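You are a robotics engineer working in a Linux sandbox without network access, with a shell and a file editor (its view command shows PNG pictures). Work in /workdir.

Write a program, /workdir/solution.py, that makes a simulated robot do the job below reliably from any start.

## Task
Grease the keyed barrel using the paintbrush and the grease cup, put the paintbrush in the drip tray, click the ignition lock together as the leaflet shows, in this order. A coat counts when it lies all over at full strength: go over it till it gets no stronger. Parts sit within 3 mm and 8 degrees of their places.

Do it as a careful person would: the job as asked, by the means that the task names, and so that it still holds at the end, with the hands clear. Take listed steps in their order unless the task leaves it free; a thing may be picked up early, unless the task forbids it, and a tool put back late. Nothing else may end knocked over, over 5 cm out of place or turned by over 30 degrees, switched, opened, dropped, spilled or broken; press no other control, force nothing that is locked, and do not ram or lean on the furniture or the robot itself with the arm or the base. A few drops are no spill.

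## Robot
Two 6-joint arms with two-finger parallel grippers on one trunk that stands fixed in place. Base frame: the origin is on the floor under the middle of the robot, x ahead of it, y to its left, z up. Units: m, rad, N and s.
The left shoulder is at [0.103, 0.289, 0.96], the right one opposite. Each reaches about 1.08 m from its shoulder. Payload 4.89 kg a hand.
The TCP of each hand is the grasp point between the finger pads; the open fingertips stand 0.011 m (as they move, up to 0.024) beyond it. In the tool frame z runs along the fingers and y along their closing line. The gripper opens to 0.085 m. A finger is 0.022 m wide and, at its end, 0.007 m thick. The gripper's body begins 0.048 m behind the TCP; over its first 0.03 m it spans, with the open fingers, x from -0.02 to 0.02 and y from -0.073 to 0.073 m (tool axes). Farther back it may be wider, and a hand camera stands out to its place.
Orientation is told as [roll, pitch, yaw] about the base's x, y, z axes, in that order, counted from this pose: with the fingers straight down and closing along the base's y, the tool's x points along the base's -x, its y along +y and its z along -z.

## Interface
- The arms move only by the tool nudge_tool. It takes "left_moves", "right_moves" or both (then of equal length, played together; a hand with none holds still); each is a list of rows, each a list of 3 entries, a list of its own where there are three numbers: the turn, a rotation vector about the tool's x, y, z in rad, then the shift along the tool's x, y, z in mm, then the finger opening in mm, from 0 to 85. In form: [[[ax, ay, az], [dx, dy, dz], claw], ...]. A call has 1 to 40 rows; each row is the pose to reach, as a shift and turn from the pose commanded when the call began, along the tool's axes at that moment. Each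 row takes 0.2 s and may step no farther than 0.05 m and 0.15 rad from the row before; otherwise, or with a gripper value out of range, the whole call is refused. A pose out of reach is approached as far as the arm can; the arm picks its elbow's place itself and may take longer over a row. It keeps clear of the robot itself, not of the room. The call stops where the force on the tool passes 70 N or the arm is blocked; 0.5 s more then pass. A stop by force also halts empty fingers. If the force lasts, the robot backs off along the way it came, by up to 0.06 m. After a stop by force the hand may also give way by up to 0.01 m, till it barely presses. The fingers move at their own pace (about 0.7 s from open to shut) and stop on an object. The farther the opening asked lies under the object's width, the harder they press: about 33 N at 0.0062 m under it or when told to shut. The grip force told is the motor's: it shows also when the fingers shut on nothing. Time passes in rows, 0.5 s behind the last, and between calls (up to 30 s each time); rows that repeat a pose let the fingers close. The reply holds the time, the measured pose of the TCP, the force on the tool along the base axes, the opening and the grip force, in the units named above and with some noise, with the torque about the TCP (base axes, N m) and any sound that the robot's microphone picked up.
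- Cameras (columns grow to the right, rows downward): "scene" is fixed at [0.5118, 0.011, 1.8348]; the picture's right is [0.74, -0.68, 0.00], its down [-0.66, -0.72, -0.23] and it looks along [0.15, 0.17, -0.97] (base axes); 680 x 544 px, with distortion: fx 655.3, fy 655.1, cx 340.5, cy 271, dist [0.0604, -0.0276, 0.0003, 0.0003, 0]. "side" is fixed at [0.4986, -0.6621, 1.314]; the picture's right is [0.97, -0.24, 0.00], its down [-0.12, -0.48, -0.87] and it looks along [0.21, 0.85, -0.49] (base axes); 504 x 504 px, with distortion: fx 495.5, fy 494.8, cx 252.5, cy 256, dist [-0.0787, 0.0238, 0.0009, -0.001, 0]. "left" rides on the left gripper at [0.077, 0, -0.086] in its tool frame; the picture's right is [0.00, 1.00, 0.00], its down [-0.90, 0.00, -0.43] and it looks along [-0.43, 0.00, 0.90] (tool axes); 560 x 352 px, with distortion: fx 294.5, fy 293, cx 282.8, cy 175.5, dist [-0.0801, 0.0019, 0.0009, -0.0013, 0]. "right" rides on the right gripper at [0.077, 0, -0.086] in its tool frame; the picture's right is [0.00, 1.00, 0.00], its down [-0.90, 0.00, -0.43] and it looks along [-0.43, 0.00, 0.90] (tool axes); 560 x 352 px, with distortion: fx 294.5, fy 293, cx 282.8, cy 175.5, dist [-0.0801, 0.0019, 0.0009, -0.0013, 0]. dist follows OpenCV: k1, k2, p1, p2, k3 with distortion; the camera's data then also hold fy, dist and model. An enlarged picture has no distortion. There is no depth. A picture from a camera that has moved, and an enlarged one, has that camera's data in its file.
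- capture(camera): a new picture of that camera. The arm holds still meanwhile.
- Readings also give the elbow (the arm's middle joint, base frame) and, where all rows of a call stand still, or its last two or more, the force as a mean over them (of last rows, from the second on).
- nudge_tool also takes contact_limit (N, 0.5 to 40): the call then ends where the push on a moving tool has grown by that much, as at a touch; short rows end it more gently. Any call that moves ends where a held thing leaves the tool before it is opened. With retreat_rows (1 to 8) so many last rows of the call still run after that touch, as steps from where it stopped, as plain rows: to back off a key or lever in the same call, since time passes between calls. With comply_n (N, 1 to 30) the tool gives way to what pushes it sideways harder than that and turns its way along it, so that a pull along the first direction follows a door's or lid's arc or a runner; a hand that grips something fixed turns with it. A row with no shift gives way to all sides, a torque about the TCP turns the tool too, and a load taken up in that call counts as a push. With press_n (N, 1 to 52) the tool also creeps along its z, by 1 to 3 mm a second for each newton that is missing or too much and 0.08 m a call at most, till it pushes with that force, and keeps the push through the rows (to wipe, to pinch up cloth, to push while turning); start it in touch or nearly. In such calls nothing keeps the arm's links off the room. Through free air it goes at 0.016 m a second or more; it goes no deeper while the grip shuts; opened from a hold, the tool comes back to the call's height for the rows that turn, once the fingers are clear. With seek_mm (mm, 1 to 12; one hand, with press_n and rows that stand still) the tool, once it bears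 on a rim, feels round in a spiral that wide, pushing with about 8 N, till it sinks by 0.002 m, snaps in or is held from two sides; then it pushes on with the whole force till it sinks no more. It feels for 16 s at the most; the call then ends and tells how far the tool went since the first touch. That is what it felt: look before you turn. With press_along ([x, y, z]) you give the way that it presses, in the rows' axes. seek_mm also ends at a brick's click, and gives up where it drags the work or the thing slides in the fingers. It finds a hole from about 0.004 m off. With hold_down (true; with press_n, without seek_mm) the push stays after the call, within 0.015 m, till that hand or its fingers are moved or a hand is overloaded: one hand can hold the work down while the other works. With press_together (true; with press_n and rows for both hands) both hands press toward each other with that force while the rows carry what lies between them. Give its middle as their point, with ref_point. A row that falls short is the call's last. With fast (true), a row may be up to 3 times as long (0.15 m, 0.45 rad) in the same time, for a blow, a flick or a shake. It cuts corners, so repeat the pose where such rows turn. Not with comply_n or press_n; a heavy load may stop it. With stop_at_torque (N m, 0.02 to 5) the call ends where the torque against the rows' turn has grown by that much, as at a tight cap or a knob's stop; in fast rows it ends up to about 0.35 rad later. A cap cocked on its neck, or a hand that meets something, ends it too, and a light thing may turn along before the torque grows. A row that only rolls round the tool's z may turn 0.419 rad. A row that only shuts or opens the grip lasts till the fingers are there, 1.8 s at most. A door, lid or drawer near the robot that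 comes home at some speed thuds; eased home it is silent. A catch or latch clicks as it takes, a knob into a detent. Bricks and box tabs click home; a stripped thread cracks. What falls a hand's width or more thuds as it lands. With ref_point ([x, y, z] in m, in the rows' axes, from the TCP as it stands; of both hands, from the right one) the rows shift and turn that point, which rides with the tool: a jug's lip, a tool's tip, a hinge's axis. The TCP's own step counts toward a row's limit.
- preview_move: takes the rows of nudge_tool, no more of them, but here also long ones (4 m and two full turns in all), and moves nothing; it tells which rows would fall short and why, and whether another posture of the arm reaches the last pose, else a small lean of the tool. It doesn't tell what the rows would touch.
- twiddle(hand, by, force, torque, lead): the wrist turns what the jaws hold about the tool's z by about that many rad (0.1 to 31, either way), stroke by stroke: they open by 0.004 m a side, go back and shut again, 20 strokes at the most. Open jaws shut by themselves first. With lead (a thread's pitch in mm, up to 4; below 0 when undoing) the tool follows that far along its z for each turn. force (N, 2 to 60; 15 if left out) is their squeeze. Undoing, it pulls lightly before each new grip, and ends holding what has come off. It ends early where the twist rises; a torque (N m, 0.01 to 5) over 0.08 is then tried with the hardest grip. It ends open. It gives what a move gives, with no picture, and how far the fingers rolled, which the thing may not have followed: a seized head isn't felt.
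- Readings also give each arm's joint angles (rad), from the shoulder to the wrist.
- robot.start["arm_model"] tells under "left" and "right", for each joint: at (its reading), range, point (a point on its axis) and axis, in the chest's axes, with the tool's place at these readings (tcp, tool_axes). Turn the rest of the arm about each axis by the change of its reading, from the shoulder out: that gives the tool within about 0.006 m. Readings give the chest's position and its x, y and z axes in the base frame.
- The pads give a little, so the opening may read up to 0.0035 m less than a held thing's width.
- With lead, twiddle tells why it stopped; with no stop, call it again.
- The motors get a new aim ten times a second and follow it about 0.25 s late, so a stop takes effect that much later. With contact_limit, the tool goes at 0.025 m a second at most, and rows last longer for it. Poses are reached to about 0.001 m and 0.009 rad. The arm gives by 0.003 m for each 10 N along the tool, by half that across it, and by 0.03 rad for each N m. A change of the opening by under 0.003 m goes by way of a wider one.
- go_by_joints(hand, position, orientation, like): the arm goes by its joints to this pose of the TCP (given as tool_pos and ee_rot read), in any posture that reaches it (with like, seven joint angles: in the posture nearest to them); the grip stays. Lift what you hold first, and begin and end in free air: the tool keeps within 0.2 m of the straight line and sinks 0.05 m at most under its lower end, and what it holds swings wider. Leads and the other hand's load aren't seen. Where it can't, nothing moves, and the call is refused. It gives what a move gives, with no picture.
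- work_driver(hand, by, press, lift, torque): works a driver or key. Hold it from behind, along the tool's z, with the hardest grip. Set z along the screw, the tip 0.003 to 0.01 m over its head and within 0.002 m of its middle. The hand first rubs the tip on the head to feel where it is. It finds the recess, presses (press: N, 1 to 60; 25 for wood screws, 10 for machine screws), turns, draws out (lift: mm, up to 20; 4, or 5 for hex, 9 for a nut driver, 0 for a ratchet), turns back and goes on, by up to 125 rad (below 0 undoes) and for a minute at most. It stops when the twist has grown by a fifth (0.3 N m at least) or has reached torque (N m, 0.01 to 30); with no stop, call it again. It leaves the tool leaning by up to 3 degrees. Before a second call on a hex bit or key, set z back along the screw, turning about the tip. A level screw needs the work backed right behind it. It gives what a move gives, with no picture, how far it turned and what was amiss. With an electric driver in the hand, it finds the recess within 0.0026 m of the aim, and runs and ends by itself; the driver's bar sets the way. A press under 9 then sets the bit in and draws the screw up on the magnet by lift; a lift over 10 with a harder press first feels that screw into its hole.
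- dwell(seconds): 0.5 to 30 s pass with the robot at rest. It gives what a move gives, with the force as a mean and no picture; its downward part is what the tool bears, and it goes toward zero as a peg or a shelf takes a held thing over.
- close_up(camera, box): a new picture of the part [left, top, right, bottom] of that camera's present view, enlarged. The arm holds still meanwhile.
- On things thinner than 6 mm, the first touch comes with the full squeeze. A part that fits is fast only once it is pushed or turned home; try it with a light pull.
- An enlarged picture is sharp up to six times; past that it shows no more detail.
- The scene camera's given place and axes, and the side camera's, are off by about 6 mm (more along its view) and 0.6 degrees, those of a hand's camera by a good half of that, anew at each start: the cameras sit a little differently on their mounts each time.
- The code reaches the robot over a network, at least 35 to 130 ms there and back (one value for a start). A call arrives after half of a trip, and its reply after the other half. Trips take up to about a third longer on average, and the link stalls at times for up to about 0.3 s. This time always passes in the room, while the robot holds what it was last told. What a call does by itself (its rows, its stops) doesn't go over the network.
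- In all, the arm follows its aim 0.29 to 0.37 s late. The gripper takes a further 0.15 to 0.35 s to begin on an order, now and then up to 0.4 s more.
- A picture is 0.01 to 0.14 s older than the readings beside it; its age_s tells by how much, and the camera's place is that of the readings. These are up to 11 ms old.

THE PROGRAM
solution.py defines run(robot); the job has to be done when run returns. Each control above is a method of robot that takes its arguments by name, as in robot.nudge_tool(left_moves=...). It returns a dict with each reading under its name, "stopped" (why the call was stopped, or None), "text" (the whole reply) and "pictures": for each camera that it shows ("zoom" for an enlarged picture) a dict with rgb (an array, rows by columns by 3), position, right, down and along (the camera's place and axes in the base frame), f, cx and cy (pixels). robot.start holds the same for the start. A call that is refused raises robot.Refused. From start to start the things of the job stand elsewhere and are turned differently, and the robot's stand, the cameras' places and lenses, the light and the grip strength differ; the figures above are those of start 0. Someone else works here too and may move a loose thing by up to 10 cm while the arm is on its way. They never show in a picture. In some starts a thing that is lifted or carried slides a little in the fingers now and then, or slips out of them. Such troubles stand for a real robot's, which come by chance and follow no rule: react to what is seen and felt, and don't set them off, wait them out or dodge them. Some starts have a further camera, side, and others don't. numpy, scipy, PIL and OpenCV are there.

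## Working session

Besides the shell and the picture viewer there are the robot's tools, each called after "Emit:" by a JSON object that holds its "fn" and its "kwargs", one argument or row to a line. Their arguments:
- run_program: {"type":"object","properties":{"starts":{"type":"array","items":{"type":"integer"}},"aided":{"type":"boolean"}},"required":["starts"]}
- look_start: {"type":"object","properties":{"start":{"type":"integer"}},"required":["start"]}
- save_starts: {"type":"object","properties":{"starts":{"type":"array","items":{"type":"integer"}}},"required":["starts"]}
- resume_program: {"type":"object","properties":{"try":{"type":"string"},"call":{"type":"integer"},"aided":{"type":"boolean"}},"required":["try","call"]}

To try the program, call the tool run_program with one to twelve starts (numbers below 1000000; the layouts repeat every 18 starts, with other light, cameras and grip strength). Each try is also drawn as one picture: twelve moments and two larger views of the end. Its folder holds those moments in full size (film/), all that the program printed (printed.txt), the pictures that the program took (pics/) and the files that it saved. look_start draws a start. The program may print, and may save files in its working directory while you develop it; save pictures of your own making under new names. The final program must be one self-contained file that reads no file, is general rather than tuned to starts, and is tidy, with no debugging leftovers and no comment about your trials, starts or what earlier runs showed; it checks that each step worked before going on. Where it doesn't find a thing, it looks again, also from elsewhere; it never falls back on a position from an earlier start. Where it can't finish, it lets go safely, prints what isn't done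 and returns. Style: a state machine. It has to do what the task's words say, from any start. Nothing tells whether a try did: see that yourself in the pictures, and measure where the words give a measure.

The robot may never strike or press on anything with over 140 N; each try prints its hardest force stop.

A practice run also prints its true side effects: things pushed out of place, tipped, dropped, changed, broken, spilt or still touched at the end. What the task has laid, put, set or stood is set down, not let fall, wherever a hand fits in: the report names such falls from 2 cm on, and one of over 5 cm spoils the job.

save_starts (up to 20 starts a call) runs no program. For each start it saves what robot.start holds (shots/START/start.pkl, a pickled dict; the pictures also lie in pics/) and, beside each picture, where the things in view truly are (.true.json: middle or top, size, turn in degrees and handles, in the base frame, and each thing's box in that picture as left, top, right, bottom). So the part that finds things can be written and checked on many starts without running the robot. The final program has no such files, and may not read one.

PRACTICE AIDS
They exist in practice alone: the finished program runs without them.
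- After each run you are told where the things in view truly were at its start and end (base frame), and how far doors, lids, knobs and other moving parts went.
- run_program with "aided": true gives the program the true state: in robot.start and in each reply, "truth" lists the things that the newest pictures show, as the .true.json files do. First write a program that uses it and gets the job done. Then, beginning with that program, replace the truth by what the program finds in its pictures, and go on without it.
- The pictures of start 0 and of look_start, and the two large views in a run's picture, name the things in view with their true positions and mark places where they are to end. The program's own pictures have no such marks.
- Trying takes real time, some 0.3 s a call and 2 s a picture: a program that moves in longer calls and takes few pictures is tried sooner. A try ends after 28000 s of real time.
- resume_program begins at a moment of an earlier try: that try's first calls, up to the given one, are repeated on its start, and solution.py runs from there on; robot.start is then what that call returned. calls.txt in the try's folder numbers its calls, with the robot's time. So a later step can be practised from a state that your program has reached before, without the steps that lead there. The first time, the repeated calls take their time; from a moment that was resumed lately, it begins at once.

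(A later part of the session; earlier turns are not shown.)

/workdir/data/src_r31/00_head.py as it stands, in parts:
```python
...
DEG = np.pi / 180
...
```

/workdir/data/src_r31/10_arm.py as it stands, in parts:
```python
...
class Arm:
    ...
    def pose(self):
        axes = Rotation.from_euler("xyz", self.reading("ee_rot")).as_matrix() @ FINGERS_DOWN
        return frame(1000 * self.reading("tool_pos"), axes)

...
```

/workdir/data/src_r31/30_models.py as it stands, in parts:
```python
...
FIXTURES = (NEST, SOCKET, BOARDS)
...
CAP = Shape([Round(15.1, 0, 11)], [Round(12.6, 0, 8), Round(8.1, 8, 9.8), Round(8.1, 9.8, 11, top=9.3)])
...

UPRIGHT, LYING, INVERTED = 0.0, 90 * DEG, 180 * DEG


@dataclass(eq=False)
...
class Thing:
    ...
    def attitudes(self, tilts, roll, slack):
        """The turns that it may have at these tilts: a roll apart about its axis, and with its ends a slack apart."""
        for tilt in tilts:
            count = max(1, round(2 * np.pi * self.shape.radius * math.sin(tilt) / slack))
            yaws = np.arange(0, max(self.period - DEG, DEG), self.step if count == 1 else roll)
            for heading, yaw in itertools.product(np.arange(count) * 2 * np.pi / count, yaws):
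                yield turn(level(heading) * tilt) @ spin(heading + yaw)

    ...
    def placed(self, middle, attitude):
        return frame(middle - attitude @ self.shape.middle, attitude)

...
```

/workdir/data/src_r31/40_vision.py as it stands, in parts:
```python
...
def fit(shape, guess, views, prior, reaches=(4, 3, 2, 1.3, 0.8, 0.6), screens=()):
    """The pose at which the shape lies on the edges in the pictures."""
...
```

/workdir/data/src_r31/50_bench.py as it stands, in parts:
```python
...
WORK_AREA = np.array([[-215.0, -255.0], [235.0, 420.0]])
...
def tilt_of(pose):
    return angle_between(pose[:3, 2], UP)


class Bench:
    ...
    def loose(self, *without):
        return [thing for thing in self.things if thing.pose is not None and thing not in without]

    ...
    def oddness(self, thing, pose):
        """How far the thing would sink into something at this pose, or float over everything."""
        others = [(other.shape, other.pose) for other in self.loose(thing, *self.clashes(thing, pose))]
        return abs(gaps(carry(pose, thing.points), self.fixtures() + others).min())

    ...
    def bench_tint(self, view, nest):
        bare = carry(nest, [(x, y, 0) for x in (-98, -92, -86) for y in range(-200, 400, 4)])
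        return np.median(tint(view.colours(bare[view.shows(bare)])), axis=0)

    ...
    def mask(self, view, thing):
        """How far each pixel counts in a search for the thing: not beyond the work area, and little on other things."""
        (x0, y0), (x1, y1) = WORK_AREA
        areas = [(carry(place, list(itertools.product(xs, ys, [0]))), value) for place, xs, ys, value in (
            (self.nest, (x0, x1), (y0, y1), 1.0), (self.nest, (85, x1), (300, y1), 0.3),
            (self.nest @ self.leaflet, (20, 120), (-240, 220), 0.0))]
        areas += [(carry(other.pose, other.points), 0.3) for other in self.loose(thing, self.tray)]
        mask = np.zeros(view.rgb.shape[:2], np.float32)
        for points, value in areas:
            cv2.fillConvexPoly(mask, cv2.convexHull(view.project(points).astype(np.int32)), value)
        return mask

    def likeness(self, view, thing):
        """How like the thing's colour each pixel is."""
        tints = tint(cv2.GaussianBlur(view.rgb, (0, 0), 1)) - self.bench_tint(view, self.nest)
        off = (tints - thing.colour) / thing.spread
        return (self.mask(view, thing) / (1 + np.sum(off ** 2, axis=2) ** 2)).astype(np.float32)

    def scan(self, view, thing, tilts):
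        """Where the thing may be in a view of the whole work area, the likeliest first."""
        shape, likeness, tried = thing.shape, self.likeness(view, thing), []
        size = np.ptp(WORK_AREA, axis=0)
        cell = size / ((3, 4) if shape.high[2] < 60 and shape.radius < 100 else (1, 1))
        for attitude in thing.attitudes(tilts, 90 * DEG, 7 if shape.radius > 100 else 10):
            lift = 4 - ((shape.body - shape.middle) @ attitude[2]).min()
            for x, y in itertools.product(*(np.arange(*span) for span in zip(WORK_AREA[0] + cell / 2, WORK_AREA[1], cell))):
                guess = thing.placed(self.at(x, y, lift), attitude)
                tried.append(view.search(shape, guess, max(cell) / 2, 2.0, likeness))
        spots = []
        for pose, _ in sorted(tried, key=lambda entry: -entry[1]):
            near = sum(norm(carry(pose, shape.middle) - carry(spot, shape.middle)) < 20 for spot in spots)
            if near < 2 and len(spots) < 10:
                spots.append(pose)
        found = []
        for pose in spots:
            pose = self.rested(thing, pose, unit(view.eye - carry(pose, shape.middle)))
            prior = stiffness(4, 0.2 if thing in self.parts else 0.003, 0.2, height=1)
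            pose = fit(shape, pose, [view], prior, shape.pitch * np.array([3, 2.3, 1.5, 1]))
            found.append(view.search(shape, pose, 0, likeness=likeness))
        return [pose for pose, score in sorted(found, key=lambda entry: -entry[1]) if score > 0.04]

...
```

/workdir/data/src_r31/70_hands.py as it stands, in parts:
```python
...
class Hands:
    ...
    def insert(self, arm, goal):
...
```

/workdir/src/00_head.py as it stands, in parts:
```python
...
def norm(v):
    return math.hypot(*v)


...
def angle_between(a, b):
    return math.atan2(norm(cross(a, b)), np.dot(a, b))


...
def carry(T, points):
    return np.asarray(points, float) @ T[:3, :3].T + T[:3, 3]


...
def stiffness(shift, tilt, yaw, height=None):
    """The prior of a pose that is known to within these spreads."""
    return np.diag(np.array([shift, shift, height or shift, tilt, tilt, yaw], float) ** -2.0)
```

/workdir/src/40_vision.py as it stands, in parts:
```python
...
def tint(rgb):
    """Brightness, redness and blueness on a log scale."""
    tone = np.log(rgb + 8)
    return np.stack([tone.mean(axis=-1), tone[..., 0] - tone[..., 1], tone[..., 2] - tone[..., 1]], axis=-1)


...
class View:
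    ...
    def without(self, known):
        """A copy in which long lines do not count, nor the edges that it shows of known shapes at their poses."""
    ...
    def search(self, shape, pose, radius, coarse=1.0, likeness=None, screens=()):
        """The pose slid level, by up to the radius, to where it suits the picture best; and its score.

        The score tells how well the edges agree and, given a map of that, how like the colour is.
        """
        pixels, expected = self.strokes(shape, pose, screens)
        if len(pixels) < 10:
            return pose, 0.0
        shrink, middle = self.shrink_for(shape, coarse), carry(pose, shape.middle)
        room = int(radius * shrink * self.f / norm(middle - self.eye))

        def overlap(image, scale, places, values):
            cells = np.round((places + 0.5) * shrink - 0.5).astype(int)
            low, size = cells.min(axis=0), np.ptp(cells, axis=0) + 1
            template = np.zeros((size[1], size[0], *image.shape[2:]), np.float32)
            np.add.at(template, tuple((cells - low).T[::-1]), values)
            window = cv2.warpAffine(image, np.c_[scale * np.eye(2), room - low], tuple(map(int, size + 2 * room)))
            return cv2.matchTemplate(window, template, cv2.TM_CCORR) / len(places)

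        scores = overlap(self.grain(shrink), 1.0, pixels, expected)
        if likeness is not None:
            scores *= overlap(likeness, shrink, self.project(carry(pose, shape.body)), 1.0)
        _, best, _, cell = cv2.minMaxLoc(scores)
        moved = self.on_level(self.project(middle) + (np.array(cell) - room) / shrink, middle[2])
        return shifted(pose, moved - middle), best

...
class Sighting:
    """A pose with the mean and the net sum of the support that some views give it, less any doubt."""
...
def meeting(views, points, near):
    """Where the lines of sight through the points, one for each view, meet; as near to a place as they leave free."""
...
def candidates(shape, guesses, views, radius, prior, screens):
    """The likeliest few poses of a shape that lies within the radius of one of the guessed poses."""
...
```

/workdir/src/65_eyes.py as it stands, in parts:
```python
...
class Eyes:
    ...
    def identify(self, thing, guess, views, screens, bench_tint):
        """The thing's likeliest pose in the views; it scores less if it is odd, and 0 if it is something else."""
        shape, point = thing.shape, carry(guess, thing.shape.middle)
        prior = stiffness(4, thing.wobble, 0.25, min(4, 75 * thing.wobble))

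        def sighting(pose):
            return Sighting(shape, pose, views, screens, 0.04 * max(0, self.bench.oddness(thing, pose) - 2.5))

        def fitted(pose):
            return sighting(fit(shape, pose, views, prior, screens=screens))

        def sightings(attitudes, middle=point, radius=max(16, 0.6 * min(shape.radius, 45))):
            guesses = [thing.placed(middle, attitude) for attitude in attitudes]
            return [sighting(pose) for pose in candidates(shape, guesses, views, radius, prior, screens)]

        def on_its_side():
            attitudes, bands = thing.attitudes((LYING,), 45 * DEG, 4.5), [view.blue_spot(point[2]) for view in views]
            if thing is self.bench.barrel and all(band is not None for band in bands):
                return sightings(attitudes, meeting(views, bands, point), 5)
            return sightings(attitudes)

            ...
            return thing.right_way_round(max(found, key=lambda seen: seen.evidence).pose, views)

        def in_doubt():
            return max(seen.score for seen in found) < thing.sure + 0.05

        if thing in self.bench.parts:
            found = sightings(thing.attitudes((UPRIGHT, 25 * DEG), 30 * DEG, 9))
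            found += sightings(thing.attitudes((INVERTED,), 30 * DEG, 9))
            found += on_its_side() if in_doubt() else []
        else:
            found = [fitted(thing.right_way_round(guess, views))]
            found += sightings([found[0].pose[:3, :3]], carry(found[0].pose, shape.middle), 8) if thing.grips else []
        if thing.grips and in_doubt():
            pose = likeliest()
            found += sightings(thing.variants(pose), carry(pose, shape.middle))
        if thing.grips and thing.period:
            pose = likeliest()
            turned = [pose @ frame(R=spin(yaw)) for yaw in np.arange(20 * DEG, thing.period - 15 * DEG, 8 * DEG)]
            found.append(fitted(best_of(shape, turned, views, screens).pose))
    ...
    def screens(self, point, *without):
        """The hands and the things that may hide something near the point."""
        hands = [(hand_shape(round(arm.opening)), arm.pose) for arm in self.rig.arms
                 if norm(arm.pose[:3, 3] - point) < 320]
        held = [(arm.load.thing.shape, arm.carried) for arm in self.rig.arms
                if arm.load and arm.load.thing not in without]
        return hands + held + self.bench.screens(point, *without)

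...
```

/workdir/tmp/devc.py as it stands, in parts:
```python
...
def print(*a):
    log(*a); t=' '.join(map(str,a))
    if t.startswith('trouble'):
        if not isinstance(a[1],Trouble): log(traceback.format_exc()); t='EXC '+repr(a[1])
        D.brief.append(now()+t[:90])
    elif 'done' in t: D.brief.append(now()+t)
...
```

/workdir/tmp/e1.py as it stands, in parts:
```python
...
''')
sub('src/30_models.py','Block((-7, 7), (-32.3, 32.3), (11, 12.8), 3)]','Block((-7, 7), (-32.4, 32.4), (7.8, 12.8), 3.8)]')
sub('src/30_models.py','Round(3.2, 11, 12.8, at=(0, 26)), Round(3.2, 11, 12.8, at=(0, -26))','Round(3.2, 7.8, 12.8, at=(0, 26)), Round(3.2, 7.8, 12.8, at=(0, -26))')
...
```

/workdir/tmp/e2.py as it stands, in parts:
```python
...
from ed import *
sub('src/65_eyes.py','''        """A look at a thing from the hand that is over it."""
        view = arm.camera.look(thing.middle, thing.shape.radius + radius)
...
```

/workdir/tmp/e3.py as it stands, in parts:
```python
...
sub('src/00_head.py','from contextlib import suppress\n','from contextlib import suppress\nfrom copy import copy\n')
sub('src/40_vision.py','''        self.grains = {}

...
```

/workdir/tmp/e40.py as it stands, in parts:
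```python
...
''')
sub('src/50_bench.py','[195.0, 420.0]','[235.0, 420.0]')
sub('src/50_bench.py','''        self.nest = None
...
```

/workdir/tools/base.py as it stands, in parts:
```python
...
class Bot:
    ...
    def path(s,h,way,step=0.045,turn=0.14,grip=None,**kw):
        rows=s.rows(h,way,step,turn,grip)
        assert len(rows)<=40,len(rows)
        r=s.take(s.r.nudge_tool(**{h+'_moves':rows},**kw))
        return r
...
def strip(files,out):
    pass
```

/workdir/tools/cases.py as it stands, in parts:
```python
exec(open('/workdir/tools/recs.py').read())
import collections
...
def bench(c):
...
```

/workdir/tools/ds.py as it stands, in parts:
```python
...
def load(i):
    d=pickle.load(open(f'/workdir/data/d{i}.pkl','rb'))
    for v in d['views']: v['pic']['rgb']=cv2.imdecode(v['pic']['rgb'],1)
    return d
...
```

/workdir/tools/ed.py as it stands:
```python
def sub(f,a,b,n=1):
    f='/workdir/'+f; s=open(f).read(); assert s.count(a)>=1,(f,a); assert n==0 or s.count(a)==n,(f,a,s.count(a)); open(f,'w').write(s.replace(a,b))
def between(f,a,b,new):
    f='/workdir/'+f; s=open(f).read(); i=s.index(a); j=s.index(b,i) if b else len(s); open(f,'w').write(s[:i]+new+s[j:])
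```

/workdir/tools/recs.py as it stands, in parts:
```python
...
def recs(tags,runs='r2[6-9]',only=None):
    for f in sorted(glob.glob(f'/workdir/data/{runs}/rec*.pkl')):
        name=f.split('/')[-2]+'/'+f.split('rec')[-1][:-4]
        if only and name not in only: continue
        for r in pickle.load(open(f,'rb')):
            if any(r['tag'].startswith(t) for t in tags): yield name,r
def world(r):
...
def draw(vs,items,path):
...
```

```bash
cd /workdir; export OMP_NUM_THREADS=1; cat > tmp/e4.py <<'EOF'
import sys; sys.path.insert(0,'/workdir/tools')
from ed import *
sub('src/40_vision.py','room = int(radius * shrink * self.f / norm(middle - self.eye))','room = int(radius * shrink * self.f / ((middle - self.eye) @ self.pose[:3, 2]))')
sub('src/50_bench.py','(self.nest, (85, x1), (300, y1), 0.3)','(self.nest, (85, x1), (280, y1), 0.4)')
sub('src/50_bench.py','(20, 120), (-240, 220), 0.0)','(8, 120), (-240, 220), 0.0)')
between('src/50_bench.py','    def likeness(self','        size = np.ptp(WORK_AREA','''    def likeness(self, view, thing):
        """How like the thing's colour each pixel is; as metal mirrors and glares, no colour is ruled out."""
        tints = tint(cv2.GaussianBlur(view.rgb, (0, 0), 1)) - self.bench_tint(view, self.nest)
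        off = (tints - thing.colour) / thing.spread
        return np.float32(self.mask(view, thing) * (0.25 + 0.75 / (1 + np.sum(off ** 2, axis=2) ** 2)))

    def sifted(self, view, thing):
        """The view to seek a thing in: for a part, one without the edges of the fixtures and of the grease kit."""
        known = [(shape, self.nest) for shape in FIXTURES] + [(kit.shape, kit.pose) for kit in self.loose(*self.parts)]
        return view.without(known) if thing in self.parts else view

    def scan(self, view, thing, tilts):
        """Pairs of pose and score for where the thing may be in a view of the whole work area, the likeliest first."""
        shape, view, likeness, tried = thing.shape, self.sifted(view, thing), self.likeness(view, thing), []
''')
sub('src/50_bench.py','view.search(shape, guess, max(cell) / 2, 2.0, likeness)','view.search(shape, guess, 0.53 * max(cell), 2.0, likeness)')
sub('src/50_bench.py','return [pose for pose, score in sorted(found, key=lambda entry: -entry[1]) if score > 0.04]','return sorted((entry for entry in found if entry[1] > 0.06), key=lambda entry: -entry[1])')
sub('src/65_eyes.py','''        shape, point = thing.shape, carry(guess, thing.shape.middle)
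        prior =''','''        shape, point = thing.shape, carry(guess, thing.shape.middle)
        views = [self.bench.sifted(view, thing) for view in views]
        prior =''')
sub('src/65_eyes.py','''            found += on_its_side() if in_doubt() else []
''','''            found += on_its_side() if in_doubt() else []
            found += sightings(thing.attitudes(ASLANT, 45 * DEG, 8)) if in_doubt() else []
''')
sub('src/30_models.py','''UPRIGHT, LYING, INVERTED = 0.0, 90 * DEG, 180 * DEG
''','''UPRIGHT, LYING, INVERTED = 0.0, 90 * DEG, 180 * DEG
ASLANT = DEG * np.array([55, 120, 152])
''')
EOF
python3 tmp/e4.py; cat > tmp/t78.py <<'EOF'
exec(open("/workdir/tools/recs.py").read())
cv2.setNumThreads(1)
I=pickle.load(open('/workdir/data/ins.pkl','rb')); seen={}; sel=[]
for c in I:
    r=c['r']; g=carry(r['guess'],(0,0,0))-r['nest'][:3,3]; t=c['tilt'] or 0; ok=c['off']<22
    if ok and t<8 and not (c['name'] in('r31/57','r31/63','r31/65') ): continue
    if ok and c['thing']=='keyed barrel' and c['name'][:3]!='r30': continue
    if ok and t<40 and c['name'][:3] in ('r28','r29'): continue
    k=(c['name'] if ok else c['name'][:3],c['thing'],ok,tuple(((c['true'] if ok else g)[:2]/(10 if ok else 60)).round()))
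    seen[k]=seen.get(k,0)+1
    if seen[k]>(2 if ok and t>40 else 1): continue
    sel.append(c)
part=int(sys.argv[1]); kind=sys.argv[2]; only=sys.argv[3:]
sel=[c for c in sel if (c['off']<22)==(kind=='true') and (not only or c['name'] in only or c['thing'][-4:].strip() in only)]
print(len(sel))
for c in sel[part::2]:
    r=c['r']; b,E,th=world(r); vs=views(r); g=r['guess']; th.pose=None; t0=time.time()
    sc=b.screens(carry(g,th.shape.middle),th)
    s=E.identify(th,g,vs,sc,np.array([4.6,-0.16,-0.1])); sv=[b.sifted(v,th) for v in vs]
    sco=lambda p,V:Sighting(th.shape,p,V,sc,0.04*max(0,b.oddness(th,p)-2.5)).score
    m=lambda p:carry(p,th.shape.middle)
    print(th.name[-4:],c['name'],r['n'],m(s.pose)-b.nest[:3,3],f"old e{norm(m(r['pose'])-c['true']):.0f} t{tilt_of(r['pose'])/DEG:.0f} s{sco(r['pose'],vs):.2f} | new e{norm(m(s.pose)-c['true']):.0f} t{tilt_of(s.pose)/DEG:.0f} s{sco(s.pose,sv):.2f} raw{sco(s.pose,vs):.2f} | Tt{c['tilt']} {time.time()-t0:.0f}s",flush=True)
EOF
time (timeout 560 python3 tmp/t78.py 0 true > tmp/a0.txt & timeout 560 python3 tmp/t78.py 1 true > tmp/a1.txt; wait); cat tmp/a0.txt tmp/a1.txt | sort
```

```text
 cap r30/10 58 [ 13.5 -79.2  12. ] old e1 t26 s0.71 | new e1 t26 s0.68 raw0.71 | Tt27 1s
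 cap r30/13 330 [-61.6  -2.    5.4] old e1 t179 s0.78 | new e1 t179 s0.70 raw0.78 | Tt180 1s
 cap r30/13 355 [-58.9 117.2  25.1] old e5 t153 s0.28 | new e4 t137 s0.33 raw0.33 | Tt90 3s
 cap r30/13 411 [-57.3 118.6  21.4] old e5 t158 s0.27 | new e4 t139 s0.33 raw0.33 | Tt90 4s
 cap r30/2 57 [-149.7  -97.7   11.9] old e0 t28 s0.87 | new e0 t28 s0.85 raw0.87 | Tt28 1s
 cap r30/3 59 [-55.3  23.1  11.4] old e1 t25 s0.88 | new e1 t25 s0.79 raw0.88 | Tt26 1s
 cap r30/6 355 [-93.   -9.2  10.1] old e1 t162 s0.73 | new e1 t162 s0.70 raw0.73 | Tt162 1s
 cap r30/6 370 [-92.9  -9.2  10.4] old e1 t162 s0.74 | new e1 t162 s0.71 raw0.74 | Tt162 1s
 cap r30/9 66 [-46.5 254.4   9.9] old e1 t17 s0.76 | new e1 t17 s0.74 raw0.76 | Tt17 1s
 cap r31/56 57 [-149.7  -97.8   12.4] old e0 t28 s0.90 | new e0 t28 s0.88 raw0.90 | Tt28 1s
 cap r31/57 101 [-55.5  22.9  11.6] old e1 t25 s0.88 | new e1 t25 s0.79 raw0.88 | Tt26 1s
 cap r31/64 60 [ 13.7 -79.   12.3] old e1 t26 s0.71 | new e1 t26 s0.68 raw0.71 | Tt27 1s
 cap r31/65 58 [-95.4 189.8  10. ] old e2 t16 s0.84 | new e2 t16 s0.77 raw0.84 | Tt16 1s
64
64
base r30/3 138 [-113.3  -68.7   20.9] old e0 t90 s0.64 | new e0 t90 s0.63 raw0.64 | Tt90 15s
base r30/7 119 [61.1 51.1 15.2] old e1 t10 s0.69 | new e1 t10 s0.58 raw0.69 | Tt10 23s
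base r31/57 49 [-177.4 -101.6   12.3] old e1 t0 s0.72 | new e1 t0 s0.71 raw0.72 | Tt0 4s
base r31/63 41 [-134.4  222.8   12.2] old e1 t0 s0.71 | new e1 t0 s0.71 raw0.71 | Tt0 4s
base r31/65 41 [-37.  319.7  12.2] old e1 t0 s0.74 | new e1 t0 s0.74 raw0.74 | Tt0 4s
otor r28/23 45 [ 25.6 -79.4  11.5] old e1 t90 s0.70 | new e1 t90 s0.70 raw0.70 | Tt90 2s
otor r28/24 46 [ 31.6 -80.2  11.2] old e0 t90 s0.72 | new e0 t90 s0.72 raw0.72 | Tt89 2s
otor r28/24 807 [-26.8 285.1  10.8] old e0 t89 s0.70 | new e0 t89 s0.70 raw0.70 | Tt89 2s
otor r28/27 45 [ 20.3 -78.4  10.7] old e1 t90 s0.72 | new e1 t90 s0.69 raw0.72 | Tt90 2s
otor r29/39 234 [ 30.4 192.6  19.5] old e1 t90 s0.68 | new e1 t90 s0.68 raw0.68 | Tt90 2s
otor r29/39 47 [  16.4 -139.3   10.9] old e1 t91 s0.68 | new e1 t91 s0.68 raw0.68 | Tt90 2s
otor r29/42 373 [-27.9 275.3  11.3] old e1 t90 s0.73 | new e1 t90 s0.73 raw0.73 | Tt90 2s
otor r29/42 46 [ 31.5 -80.   10.8] old e1 t90 s0.71 | new e1 t90 s0.71 raw0.71 | Tt89 2s
otor r29/45 45 [ 20.  -78.1  11.2] old e1 t90 s0.71 | new e1 t90 s0.66 raw0.71 | Tt90 2s
otor r30/3 190 [-58.1 130.6  19.4] old e1 t90 s0.67 | new e1 t90 s0.67 raw0.67 | Tt90 2s
otor r30/3 47 [  16.2 -139.7   11.3] old e1 t90 s0.69 | new e1 t90 s0.69 raw0.69 | Tt90 2s
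otor r30/6 154 [ 0.3  1.1 39.1] old e5 t170 s0.61 | new e1 t45 s0.65 raw0.71 | Tt44 3s
otor r30/6 183 [ 0.5  1.  38.7] old e3 t170 s0.63 | new e0 t45 s0.67 raw0.71 | Tt44 3s
otor r30/6 46 [ 31.6 -80.2  10.7] old e1 t90 s0.73 | new e1 t90 s0.73 raw0.73 | Tt89 2s
otor r30/9 193 [-28.1  61.2  13.5] old e3 t25 s0.67 | new e1 t45 s0.63 raw0.75 | Tt44 4s
otor r30/9 213 [-9.8 60.4 13.7] old e1 t53 s0.75 | new e1 t53 s0.61 raw0.75 | Tt53 4s
otor r30/9 45 [ 20.2 -78.4  10.8] old e0 t91 s0.71 | new e0 t91 s0.67 raw0.71 | Tt90 2s
otor r31/57 57 [  16.3 -139.9   11.4] old e0 t90 s0.69 | new e0 t90 s0.68 raw0.69 | Tt90 2s
otor r31/59 51 [ 25.5 -79.5  10.9] old e1 t91 s0.70 | new e1 t91 s0.70 raw0.70 | Tt90 2s
otor r31/63 45 [ 20.2 -78.2  10.8] old e0 t90 s0.70 | new e0 t90 s0.67 raw0.70 | Tt90 2s
otor r31/65 45 [133.8 139.5   9.1] old e1 t0 s0.80 | new e1 t0 s0.80 raw0.80 | Tt0 1s
ring r30/1 169 [63.3 55.3 10.2] old e0 t31 s0.90 | new e0 t31 s0.76 raw0.90 | Tt32 1s
ring r30/2 49 [ 47.7 285.3   8.7] old e1 t28 s0.87 | new e1 t28 s0.87 raw0.87 | Tt29 1s
ring r30/7 232 [65.1 28.6 12.2] old e1 t90 s0.65 | new e1 t90 s0.63 raw0.65 | Tt90 4s
ring r30/7 273 [65.  28.6 12.3] old e1 t90 s0.64 | new e1 t90 s0.63 raw0.65 | Tt90 4s
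ring r31/56 49 [ 47.6 285.6   8.6] old e2 t28 s0.88 | new e2 t28 s0.87 raw0.88 | Tt29 1s
ring r31/57 61 [-177.4  104.8    3.8] old e1 t1 s0.89 | new e1 t1 s0.89 raw0.89 | Tt0 1s
ring r31/62 59 [41.8 53.3 10.3] old e1 t30 s0.83 | new e1 t30 s0.80 raw0.83 | Tt29 1s
ring r31/63 49 [-86.8 -10.7   3.5] old e0 t0 s0.87 | new e0 t1 s0.87 raw0.87 | Tt0 1s
ring r31/65 49 [-116.5  107.8    3.8] old e1 t1 s0.89 | new e1 t1 s0.90 raw0.90 | Tt0 1s
ring r31/68 53 [ 83.3 223.6   7.7] old e1 t18 s0.84 | new e1 t18 s0.81 raw0.84 | Tt18 1s
rrel r30/1 354 [-101.8   35.1   11. ] old e1 t82 s0.52 | new e1 t81 s0.51 raw0.52 | Tt82 5s
rrel r30/3 368 [ 43.6 108.8  15. ] old e1 t94 s0.55 | new e1 t94 s0.55 raw0.55 | Tt94 6s
rrel r30/3 394 [-34.  105.9  16.2] old e2 t94 s0.55 | new e1 t94 s0.54 raw0.55 | Tt94 6s
rrel r30/7 156 [11.5 39.6 16.9] old e1 t90 s0.55 | new e1 t90 s0.49 raw0.55 | Tt89 15s
sing r30/12 260 [ 82.6 118.9  21.1] old e1 t90 s0.35 | new e1 t90 s0.38 raw0.39 | Tt90 16s
sing r30/12 266 [ 82.8 118.8  20.6] old e0 t90 s0.38 | new e0 t90 s0.36 raw0.37 | Tt90 15s
sing r30/13 54 [-66.3   8.   25. ] old e1 t18 s0.75 | new e1 t18 s0.72 raw0.75 | Tt17 4s
sing r30/17 207 [59.7 -0.9 20.8] old e16 t90 s0.21 | new e1 t118 s0.42 raw0.47 | Tt120 24s
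sing r30/17 227 [60.1 -0.9 19.9] old e30 t89 s0.24 | new e2 t116 s0.38 raw0.43 | Tt120 24s
sing r30/4 296 [111.6  38.3  25. ] old e41 t87 s0.27 | new e2 t117 s0.36 raw0.42 | Tt117 18s
sing r30/4 330 [111.4  38.2  24.9] old e58 t76 s0.39 | new e2 t117 s0.35 raw0.42 | Tt117 17s
sing r30/4 496 [96.3 46.3 27. ] old e21 t89 s0.29 | new e1 t128 s0.44 raw0.49 | Tt128 17s
sing r31/57 65 [-157.2  223.3   20.6] old e1 t0 s0.61 | new e1 t0 s0.61 raw0.61 | Tt0 4s
sing r31/63 54 [-182.3  103.8   20.5] old e1 t0 s0.63 | new e1 t0 s0.63 raw0.63 | Tt0 4s
sing r31/65 54 [-77.8 -33.2  21.2] old e1 t0 s0.64 | new e1 t0 s0.62 raw0.64 | Tt0 20s
real	2m59.816s
user	5m21.228s
sys	0m1.211s
```

```bash
cd /workdir; export OMP_NUM_THREADS=1; (timeout 560 python3 tmp/t78.py 0 false > tmp/a0.txt & timeout 560 python3 tmp/t78.py 1 false > tmp/a1.txt; wait); cat tmp/a0.txt tmp/a1.txt | sort | cut -c1-130; cat > tmp/t79.py <<'EOF'
exec(open("/workdir/tools/recs.py").read())
I=pickle.load(open('/workdir/data/ins.pkl','rb')); ims=[]
for c in I:
    if c['name']=='r30/13' and c['r']['n'] in (355,411):
        r=c['r']; b,E,th=world(r); vs=views(r)
        L=[Sighting(CAP,fit(CAP,th.placed(c['true'],a),vs,stiffness(1,.1,.1)),vs,()) for a in th.attitudes((LYING,),1,2)]
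        s=max(L,key=lambda s:s.score); print(s.score,tilt_of(s.pose)/DEG,carry(s.pose,CAP.middle)-c['true'],carry(r['guess'],CAP.middle)-c['true'])
        ims.append(draw(vs,[(CAP,s.pose,())],None))
cv2.imwrite('tmp/o.jpg',np.vstack(ims))
EOF
python3 tmp/t79.py
```

```text
 cap r30/13 366 [  93.4 -117.    15.1] old e290 t87 s0.44 | new e277 t78 s0.15 raw0.38 | Tt90 3s
 cap r30/13 370 [ 93.6 -59.   15.6] old e229 t75 s0.52 | new e231 t87 s0.21 raw0.31 | Tt90 3s
 cap r30/13 374 [227.6  77.5  23.9] old e284 t40 s0.19 | new e288 t42 s-0.06 raw0.09 | Tt90 3s
 cap r30/13 379 [125.5  71.2  13.2] old e189 t108 s0.56 | new e189 t109 s0.56 raw0.60 | Tt90 3s
 cap r30/13 385 [ 111.5 -167.8   19.9] old e321 t96 s0.51 | new e330 t110 s0.31 raw0.34 | Tt90 3s
 cap r30/13 416 [124.5  75.8  14.7] old e190 t78 s0.51 | new e187 t113 s0.44 raw0.50 | Tt90 3s
 cap r30/13 480 [151.5 -41.9  22.2] old e235 t75 s0.59 | new e262 t125 s0.38 raw0.57 | Tt90 3s
 cap r30/13 541 [89.2 -1.  22. ] old e144 t106 s0.45 | new e187 t112 s0.28 raw0.46 | Tt90 4s
 cap r30/13 555 [110.6 101.5  17. ] old e176 t108 s0.53 | new e169 t88 s0.31 raw0.38 | Tt90 3s
 cap r30/13 653 [156.  -56.9  12.2] old e274 t94 s0.51 | new e275 t114 s0.22 raw0.27 | Tt90 4s
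 cap r30/9 58 [218.6 249.6  18.4] old e259 t96 s0.40 | new e266 t96 s0.20 raw0.39 | Tt17 3s
 cap r30/9 62 [91.9 56.9 12.7] old e235 t94 s0.46 | new e241 t79 s0.28 raw0.36 | Tt17 4s
 cap r31/57 69 [  63.8 -198.5   18.3] old e269 t111 s0.50 | new e252 t93 s0.18 raw0.26 | Tt26 4s
 cap r31/57 73 [73.2 36.9 18.3] old e127 t112 s0.52 | new e130 t96 s0.23 raw0.53 | Tt26 3s
 cap r31/57 84 [ 64.2 -58.9  20.3] old e159 t88 s0.31 | new e146 t69 s0.21 raw0.38 | Tt26 4s
 cap r31/57 91 [  65.8 -112.    13. ] old e192 t74 s0.47 | new e182 t84 s0.28 raw0.37 | Tt26 3s
 cap r31/57 97 [67.  12.7 28.7] old e127 t111 s0.56 | new e125 t97 s0.17 raw0.42 | Tt26 4s
 cap r31/63 58 [211.6 248.7  15.8] old e257 t100 s0.45 | new e259 t99 s0.20 raw0.44 | Tt17 4s
 cap r31/63 70 [177.  146.9  14.4] old e267 t33 s0.18 | new e248 t47 s0.24 raw0.37 | Tt17 3s
 cap r31/63 83 [ 128.  -144.2   18.2] old e434 t108 s0.68 | new e435 t120 s0.33 raw0.54 | Tt17 3s
65
65
otor r30/6 137 [180.6 210.5  10.6] old e311 t88 s-0.03 | new e278 t121 s0.16 raw0.38 | Tt44 4s
otor r30/6 141 [ 207.2 -168.    13.1] old e290 t98 s0.22 | new e268 t122 s0.22 raw0.32 | Tt44 3s
otor r30/6 145 [200.1 141.   12.3] old e244 t67 s0.16 | new e246 t121 s0.17 raw0.42 | Tt44 4s
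otor r30/6 149 [106.6 -54.4  22.1] old e96 t54 s0.33 | new e121 t56 s0.24 raw0.45 | Tt44 3s
otor r30/6 175 [  57.2 -101.5   11.5] old e122 t83 s0.14 | new e120 t108 s0.10 raw0.38 | Tt44 4s
otor r31/57 53 [ 199.  -162.8   14.2] old e177 t9 s0.22 | new e184 t91 s0.20 raw0.22 | Tt90 3s
ring r30/2 227 [-19.9 -86.5  14.3] old e1609 t7 s0.66 | new e1608 t6 s0.34 raw0.65 | Tt180 4s
ring r30/2 254 [-125.3   -0.8   33.6] old e1535 t90 s0.45 | new e1517 t92 s0.29 raw0.30 | Tt180 3s
ring r30/2 258 [180.1 305.9  15.3] old e1281 t95 s0.29 | new e1256 t120 s0.48 raw0.48 | Tt180 4s
ring r30/2 263 [26.4 58.5 12.6] old e1471 t87 s0.40 | new e1469 t93 s0.19 raw0.32 | Tt180 4s
ring r30/2 272 [-61.6 170.9  22.5] old e1307 t83 s0.55 | new e1348 t71 s0.16 raw0.16 | Tt180 4s
ring r30/2 380 [-71.7 232.3  10.5] old e1295 t84 s0.50 | new e1286 t155 s0.17 raw0.31 | Tt180 3s
ring r30/7 228 [-0.4 -2.  30.3] old e74 t4 s0.80 | new e74 t4 s0.76 raw0.80 | Tt90 1s
ring r30/7 448 [ 99.6 330.1  15.5] old e290 t4 s0.28 | new e304 t19 s0.44 raw0.44 | Tt90 3s
rrel r28/23 523 [-142.3 -122.2   45.4] old e386 t94 s0.24 | new e397 t174 s0.18 raw0.28 | Tt96 15s
rrel r28/23 527 [109.1  29.7  30.3] old e168 t85 s0.35 | new e184 t28 s0.24 raw0.34 | Tt96 17s
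rrel r28/23 531 [-143.5   -0.    31.1] old e302 t37 s0.30 | new e302 t37 s0.17 raw0.25 | Tt96 14s
rrel r28/23 535 [ 74.3 209.7  14.9] old e1 t96 s0.49 | new e1 t96 s0.48 raw0.49 | Tt96 14s
rrel r30/3 63 [204.7 331.1  13.5] old e185 t71 s0.40 | new e188 t65 s0.40 raw0.40 | Tt0 15s
rrel r30/51 62 [ 133.5 -199.    32.7] old e283 t28 s0.25 | new e299 t9 s0.20 raw0.24 | Tt0 14s
rrel r31/56 182 [-124.4  114.8   29.3] old e52 t0 s0.65 | new e52 t0 s0.65 raw0.65 | Tt0 4s
rrel r31/62 196 [-20.5 160.4  37.8] old e128 t0 s0.66 | new e128 t0 s0.66 raw0.66 | Tt0 3s
rrel r31/64 64 [227.2 324.9  25.8] old e400 t32 s0.27 | new e418 t50 s0.29 raw0.29 | Tt0 12s
rrel r31/65 88 [-29.2 113.   15.7] old e130 t93 s0.57 | new e130 t93 s0.57 raw0.57 | Tt88 7s
rrel r31/69 231 [-154.6   55.    29.9] old e114 t1 s0.59 | new e114 t1 s0.58 raw0.59 | Tt0 3s
rrel r31/70 218 [-34.2 159.6  38.4] old e364 t0 s0.61 | new e364 t1 s0.61 raw0.61 | Tt0 3s
sing r29/51 54 [137.4 204.5  16.4] old e127 t96 s0.34 | new e51 t121 s0.07 raw0.07 | Tt0 16s
sing r29/51 58 [150.   68.6  27.8] old e164 t114 s0.48 | new e140 t118 s0.08 raw0.26 | Tt0 17s
sing r29/51 62 [-9.1 -1.6 36.5] old e311 t78 s0.06 | new e285 t48 s0.05 raw0.14 | Tt0 18s
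sing r29/51 68 [ 152.3 -187.8   25.5] old e366 t89 s0.23 | new e393 t98 s0.19 raw0.26 | Tt0 16s
sing r30/12 223 [ 102.2 -207.2   37.9] old e338 t96 s0.29 | new e327 t85 s0.19 raw0.25 | Tt90 19s
sing r30/12 227 [-0.2  2.7 20.9] old e143 t7 s0.36 | new e143 t3 s0.23 raw0.37 | Tt90 23s
sing r30/12 231 [ 81.7 141.7  20.6] old e17 t22 s0.15 | new e23 t114 s0.16 raw0.18 | Tt90 15s
sing r30/12 235 [  98.4 -205.2   21.3] old e289 t95 s0.26 | new e325 t178 s0.08 raw0.10 | Tt90 20s
sing r30/12 246 [  73.1 -193.8   17.2] old e330 t90 s0.28 | new e313 t113 s0.28 raw0.30 | Tt90 20s
sing r30/12 250 [44.8 40.2 31.7] old e95 t111 s0.36 | new e88 t123 s0.17 raw0.26 | Tt90 19s
sing r30/12 398 [135.  192.4  21.5] old e93 t83 s0.12 | new e90 t121 s0.08 raw0.20 | Tt90 17s
sing r30/12 459 [93.4 23.2 24.8] old e118 t92 s0.36 | new e96 t87 s0.04 raw0.15 | Tt90 18s
sing r30/17 221 [79.7 34.5 35. ] old e114 t80 s-0.23 | new e43 t156 s0.07 raw0.06 | Tt120 16s
sing r30/17 237 [60.  -0.7 20.2] old e25 t86 s0.12 | new e1 t118 s0.46 raw0.50 | Tt120 23s
sing r30/17 247 [199.2 121.7  22. ] old e182 t63 s0.41 | new e186 t50 s0.01 raw0.06 | Tt120 15s
sing r30/17 313 [123.3  14.7  23.9] old e71 t91 s0.29 | new e65 t91 s0.14 raw0.27 | Tt120 17s
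sing r30/17 445 [ 55.8 -25.7  27.7] old e59 t114 s0.43 | new e25 t103 s0.19 raw0.23 | Tt120 17s
sing r30/17 455 [60.  -0.2 20.8] old e33 t89 s0.35 | new e2 t115 s0.40 raw0.44 | Tt120 27s
sing r30/4 286 [ 107.3 -167.4   31.7] old e205 t83 s0.41 | new e206 t119 s0.15 raw0.31 | Tt117 19s
0.5141371002696962 89.98952741645529 [-0.1  0.2  0.9] [ 3.2 -3.6  0.6]
0.4914031599676932 89.91509970533943 [-0.3  0.3  1. ] [ 0.6 -1.9 -8. ]
```

View /workdir/tmp/o.jpg

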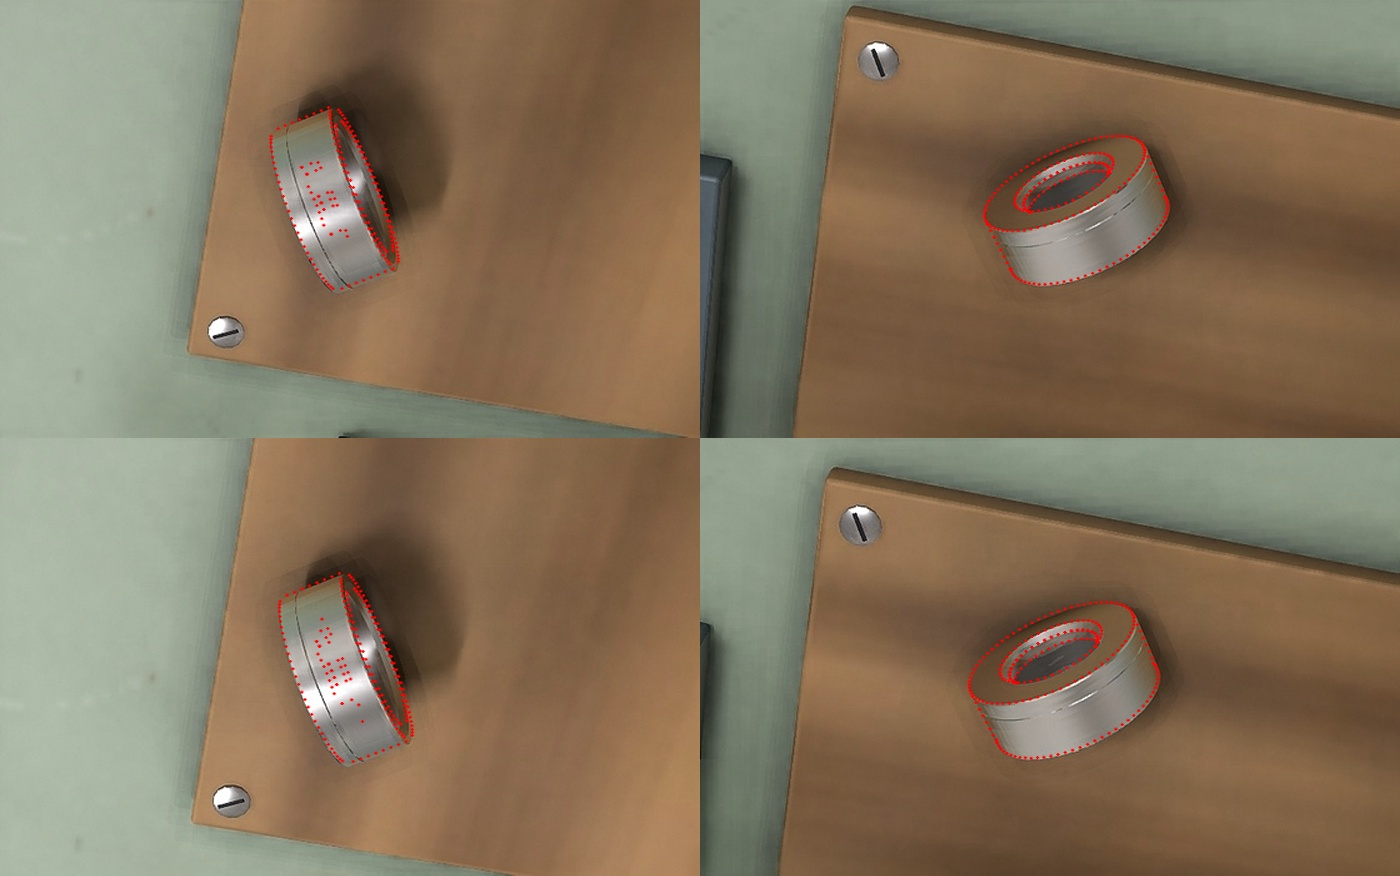

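```bash
cd /workdir; export OMP_NUM_THREADS=1; grep -n "#22[0-9] \|#23[0-9] " data/r30/log7.txt | cut -c1-180; cat > tmp/t80.py <<'EOF'
exec(open("/workdir/tools/recs.py").read())
I=pickle.load(open('/workdir/data/ins.pkl','rb')); ims=[]
for c in I:
    if c['name']=='r30/13' and c['r']['n'] in (355,):
        r=c['r']; b,E,th=world(r); vs=views(r); point=carry(r['guess'],CAP.middle)
        L=[Sighting(CAP,fit(CAP,th.placed(c['true'],a),vs,stiffness(1,.1,.1)),vs,()) for a in th.attitudes((LYING,),1,2)]
        s=max(L,key=lambda s:s.score); ax=s.pose[:3,2]
        for a in th.attitudes((LYING,),1,4.5):
            g=th.placed(point,a); res=[v.search(CAP,g,16,1.5) for v in vs]
            m=meeting(vs,[carry(p,CAP.middle) for p,_ in res],point)
            print(f'{angle_between(a[:,2],ax)/DEG:.0f}',[round(x[1],2) for x in res],m-c['true'])
        for p in candidates(CAP,[th.placed(point,a) for a in th.attitudes((LYING,),1,4.5)],vs,16,stiffness(4,.25,.25,4),()):
            q=Sighting(CAP,p,vs,()); print(f'{angle_between(p[:3,2],ax)/DEG:.0f} {q.score:.2f} {q.evidence:.0f}',carry(p,CAP.middle)-c['true'])
EOF
python3 tmp/t80.py
```

```text
94: 523.1 #223    inspect detent ring [-20.  -88.1  13. ] t6 y-0 s0.66 raw0.66 guess[-26.3 -92.   25. ] | err[ -84.9 -116.     3.6] Tt90 Ty-27.0
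95: 541.3 #228    inspect detent ring [-0.2 -2.2 26.3] t4 y0 s0.00 raw0.80 guess[ 8.2  8.2 20.3] | err[-65.5 -30.2  16.9] Tt90 Ty-27.0
96: 550.4 #232    inspect detent ring [63.3 25.  12.2] t90 y153 s0.66 raw0.66 guess[63.2 27.3 14. ] | err[-0.1  0.4 -1.1] Tt90 Ty-27.0
97: 550.4 #232    scores [0.58, 0.6, 0.6, 0.45, 0.59, 0.23]
98: 550.4 #232    550 s  FIT_PART
99: 550.4 #232    grip detent ring right c4.4 w28 a0 z2 lean6 goal [-0.  0. 34.] t0 y-26
100: 571.4 #235    refine detent ring [-19.9 -87.8  12.9] t6 y-0 s0.69 d[ 0.2  0.3 -0. ][-0. -0.  0.] | err[ -84.7 -115.7    3.6] Tt90 Ty-27.0
55 [0.22, 0.1] [ 1.  10.2  2.9]
67 [0.22, 0.14] [-1.1  9.5  1.4]
79 [0.22, 0.18] [-1.7  6.  -6.8]
90 [0.26, 0.17] [-2.6  6.3 -7.6]
102 [0.15, 0.16] [  3.9 -16.9   8.9]
113 [0.2, 0.16] [-10.6  -0.3  25.6]
125 [0.21, 0.16] [-3.5  0.7 21.8]
137 [0.26, 0.2] [ 15.8   0.4 -13.2]
148 [0.39, 0.25] [-4.7 -4.1 21.5]
160 [0.4, 0.38] [ 13.8   0.1 -25.4]
171 [0.57, 0.48] [ 13.4   2.3 -28.3]
177 [0.48, 0.56] [ 11.6   5.3 -25.7]
165 [0.34, 0.42] [ 10.1   5.8 -24.6]
154 [0.24, 0.24] [  9.2   4.4 -24.9]
142 [0.2, 0.14] [ 0.7 11.9  4.9]
130 [0.24, 0.11] [ 1.2 11.7  3. ]
119 [0.28, 0.13] [  8.5  -2.5 -17.3]
107 [0.27, 0.15] [ 0.5  9.9 -3.8]
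96 [0.26, 0.27] [ -2.    9.4 -11.1]
84 [0.22, 0.28] [-3.3 10.5 -5.7]
72 [0.2, 0.23] [-4.9  9.4 -7.1]
61 [0.22, 0.18] [-0.4  0.8 24.2]
49 [0.29, 0.14] [ 9.3  1.8 -1.9]
38 [0.34, 0.2] [-6.3 -5.9 17.3]
26 [0.38, 0.3] [ 12.1  -1.6 -21.5]
14 [0.52, 0.44] [ 13.4   2.3 -28.3]
3 [0.43, 0.58] [ 12.3   3.4 -27.1]
9 [0.28, 0.45] [ 11.8   4.2 -25.7]
20 [0.2, 0.3] [  7.5   3.  -21.1]
32 [0.23, 0.2] [  5.3  -0.3 -18.6]
44 [0.24, 0.13] [ 1.  10.1  5. ]
178 0.47 90 [ 10.9   5.7 -24.3]
4 0.44 78 [ 11.8   2.9 -26.2]
177 0.43 73 [ 12.7   2.1 -22.3]
164 0.34 38 [ 11.8   5.1 -25.9]
```

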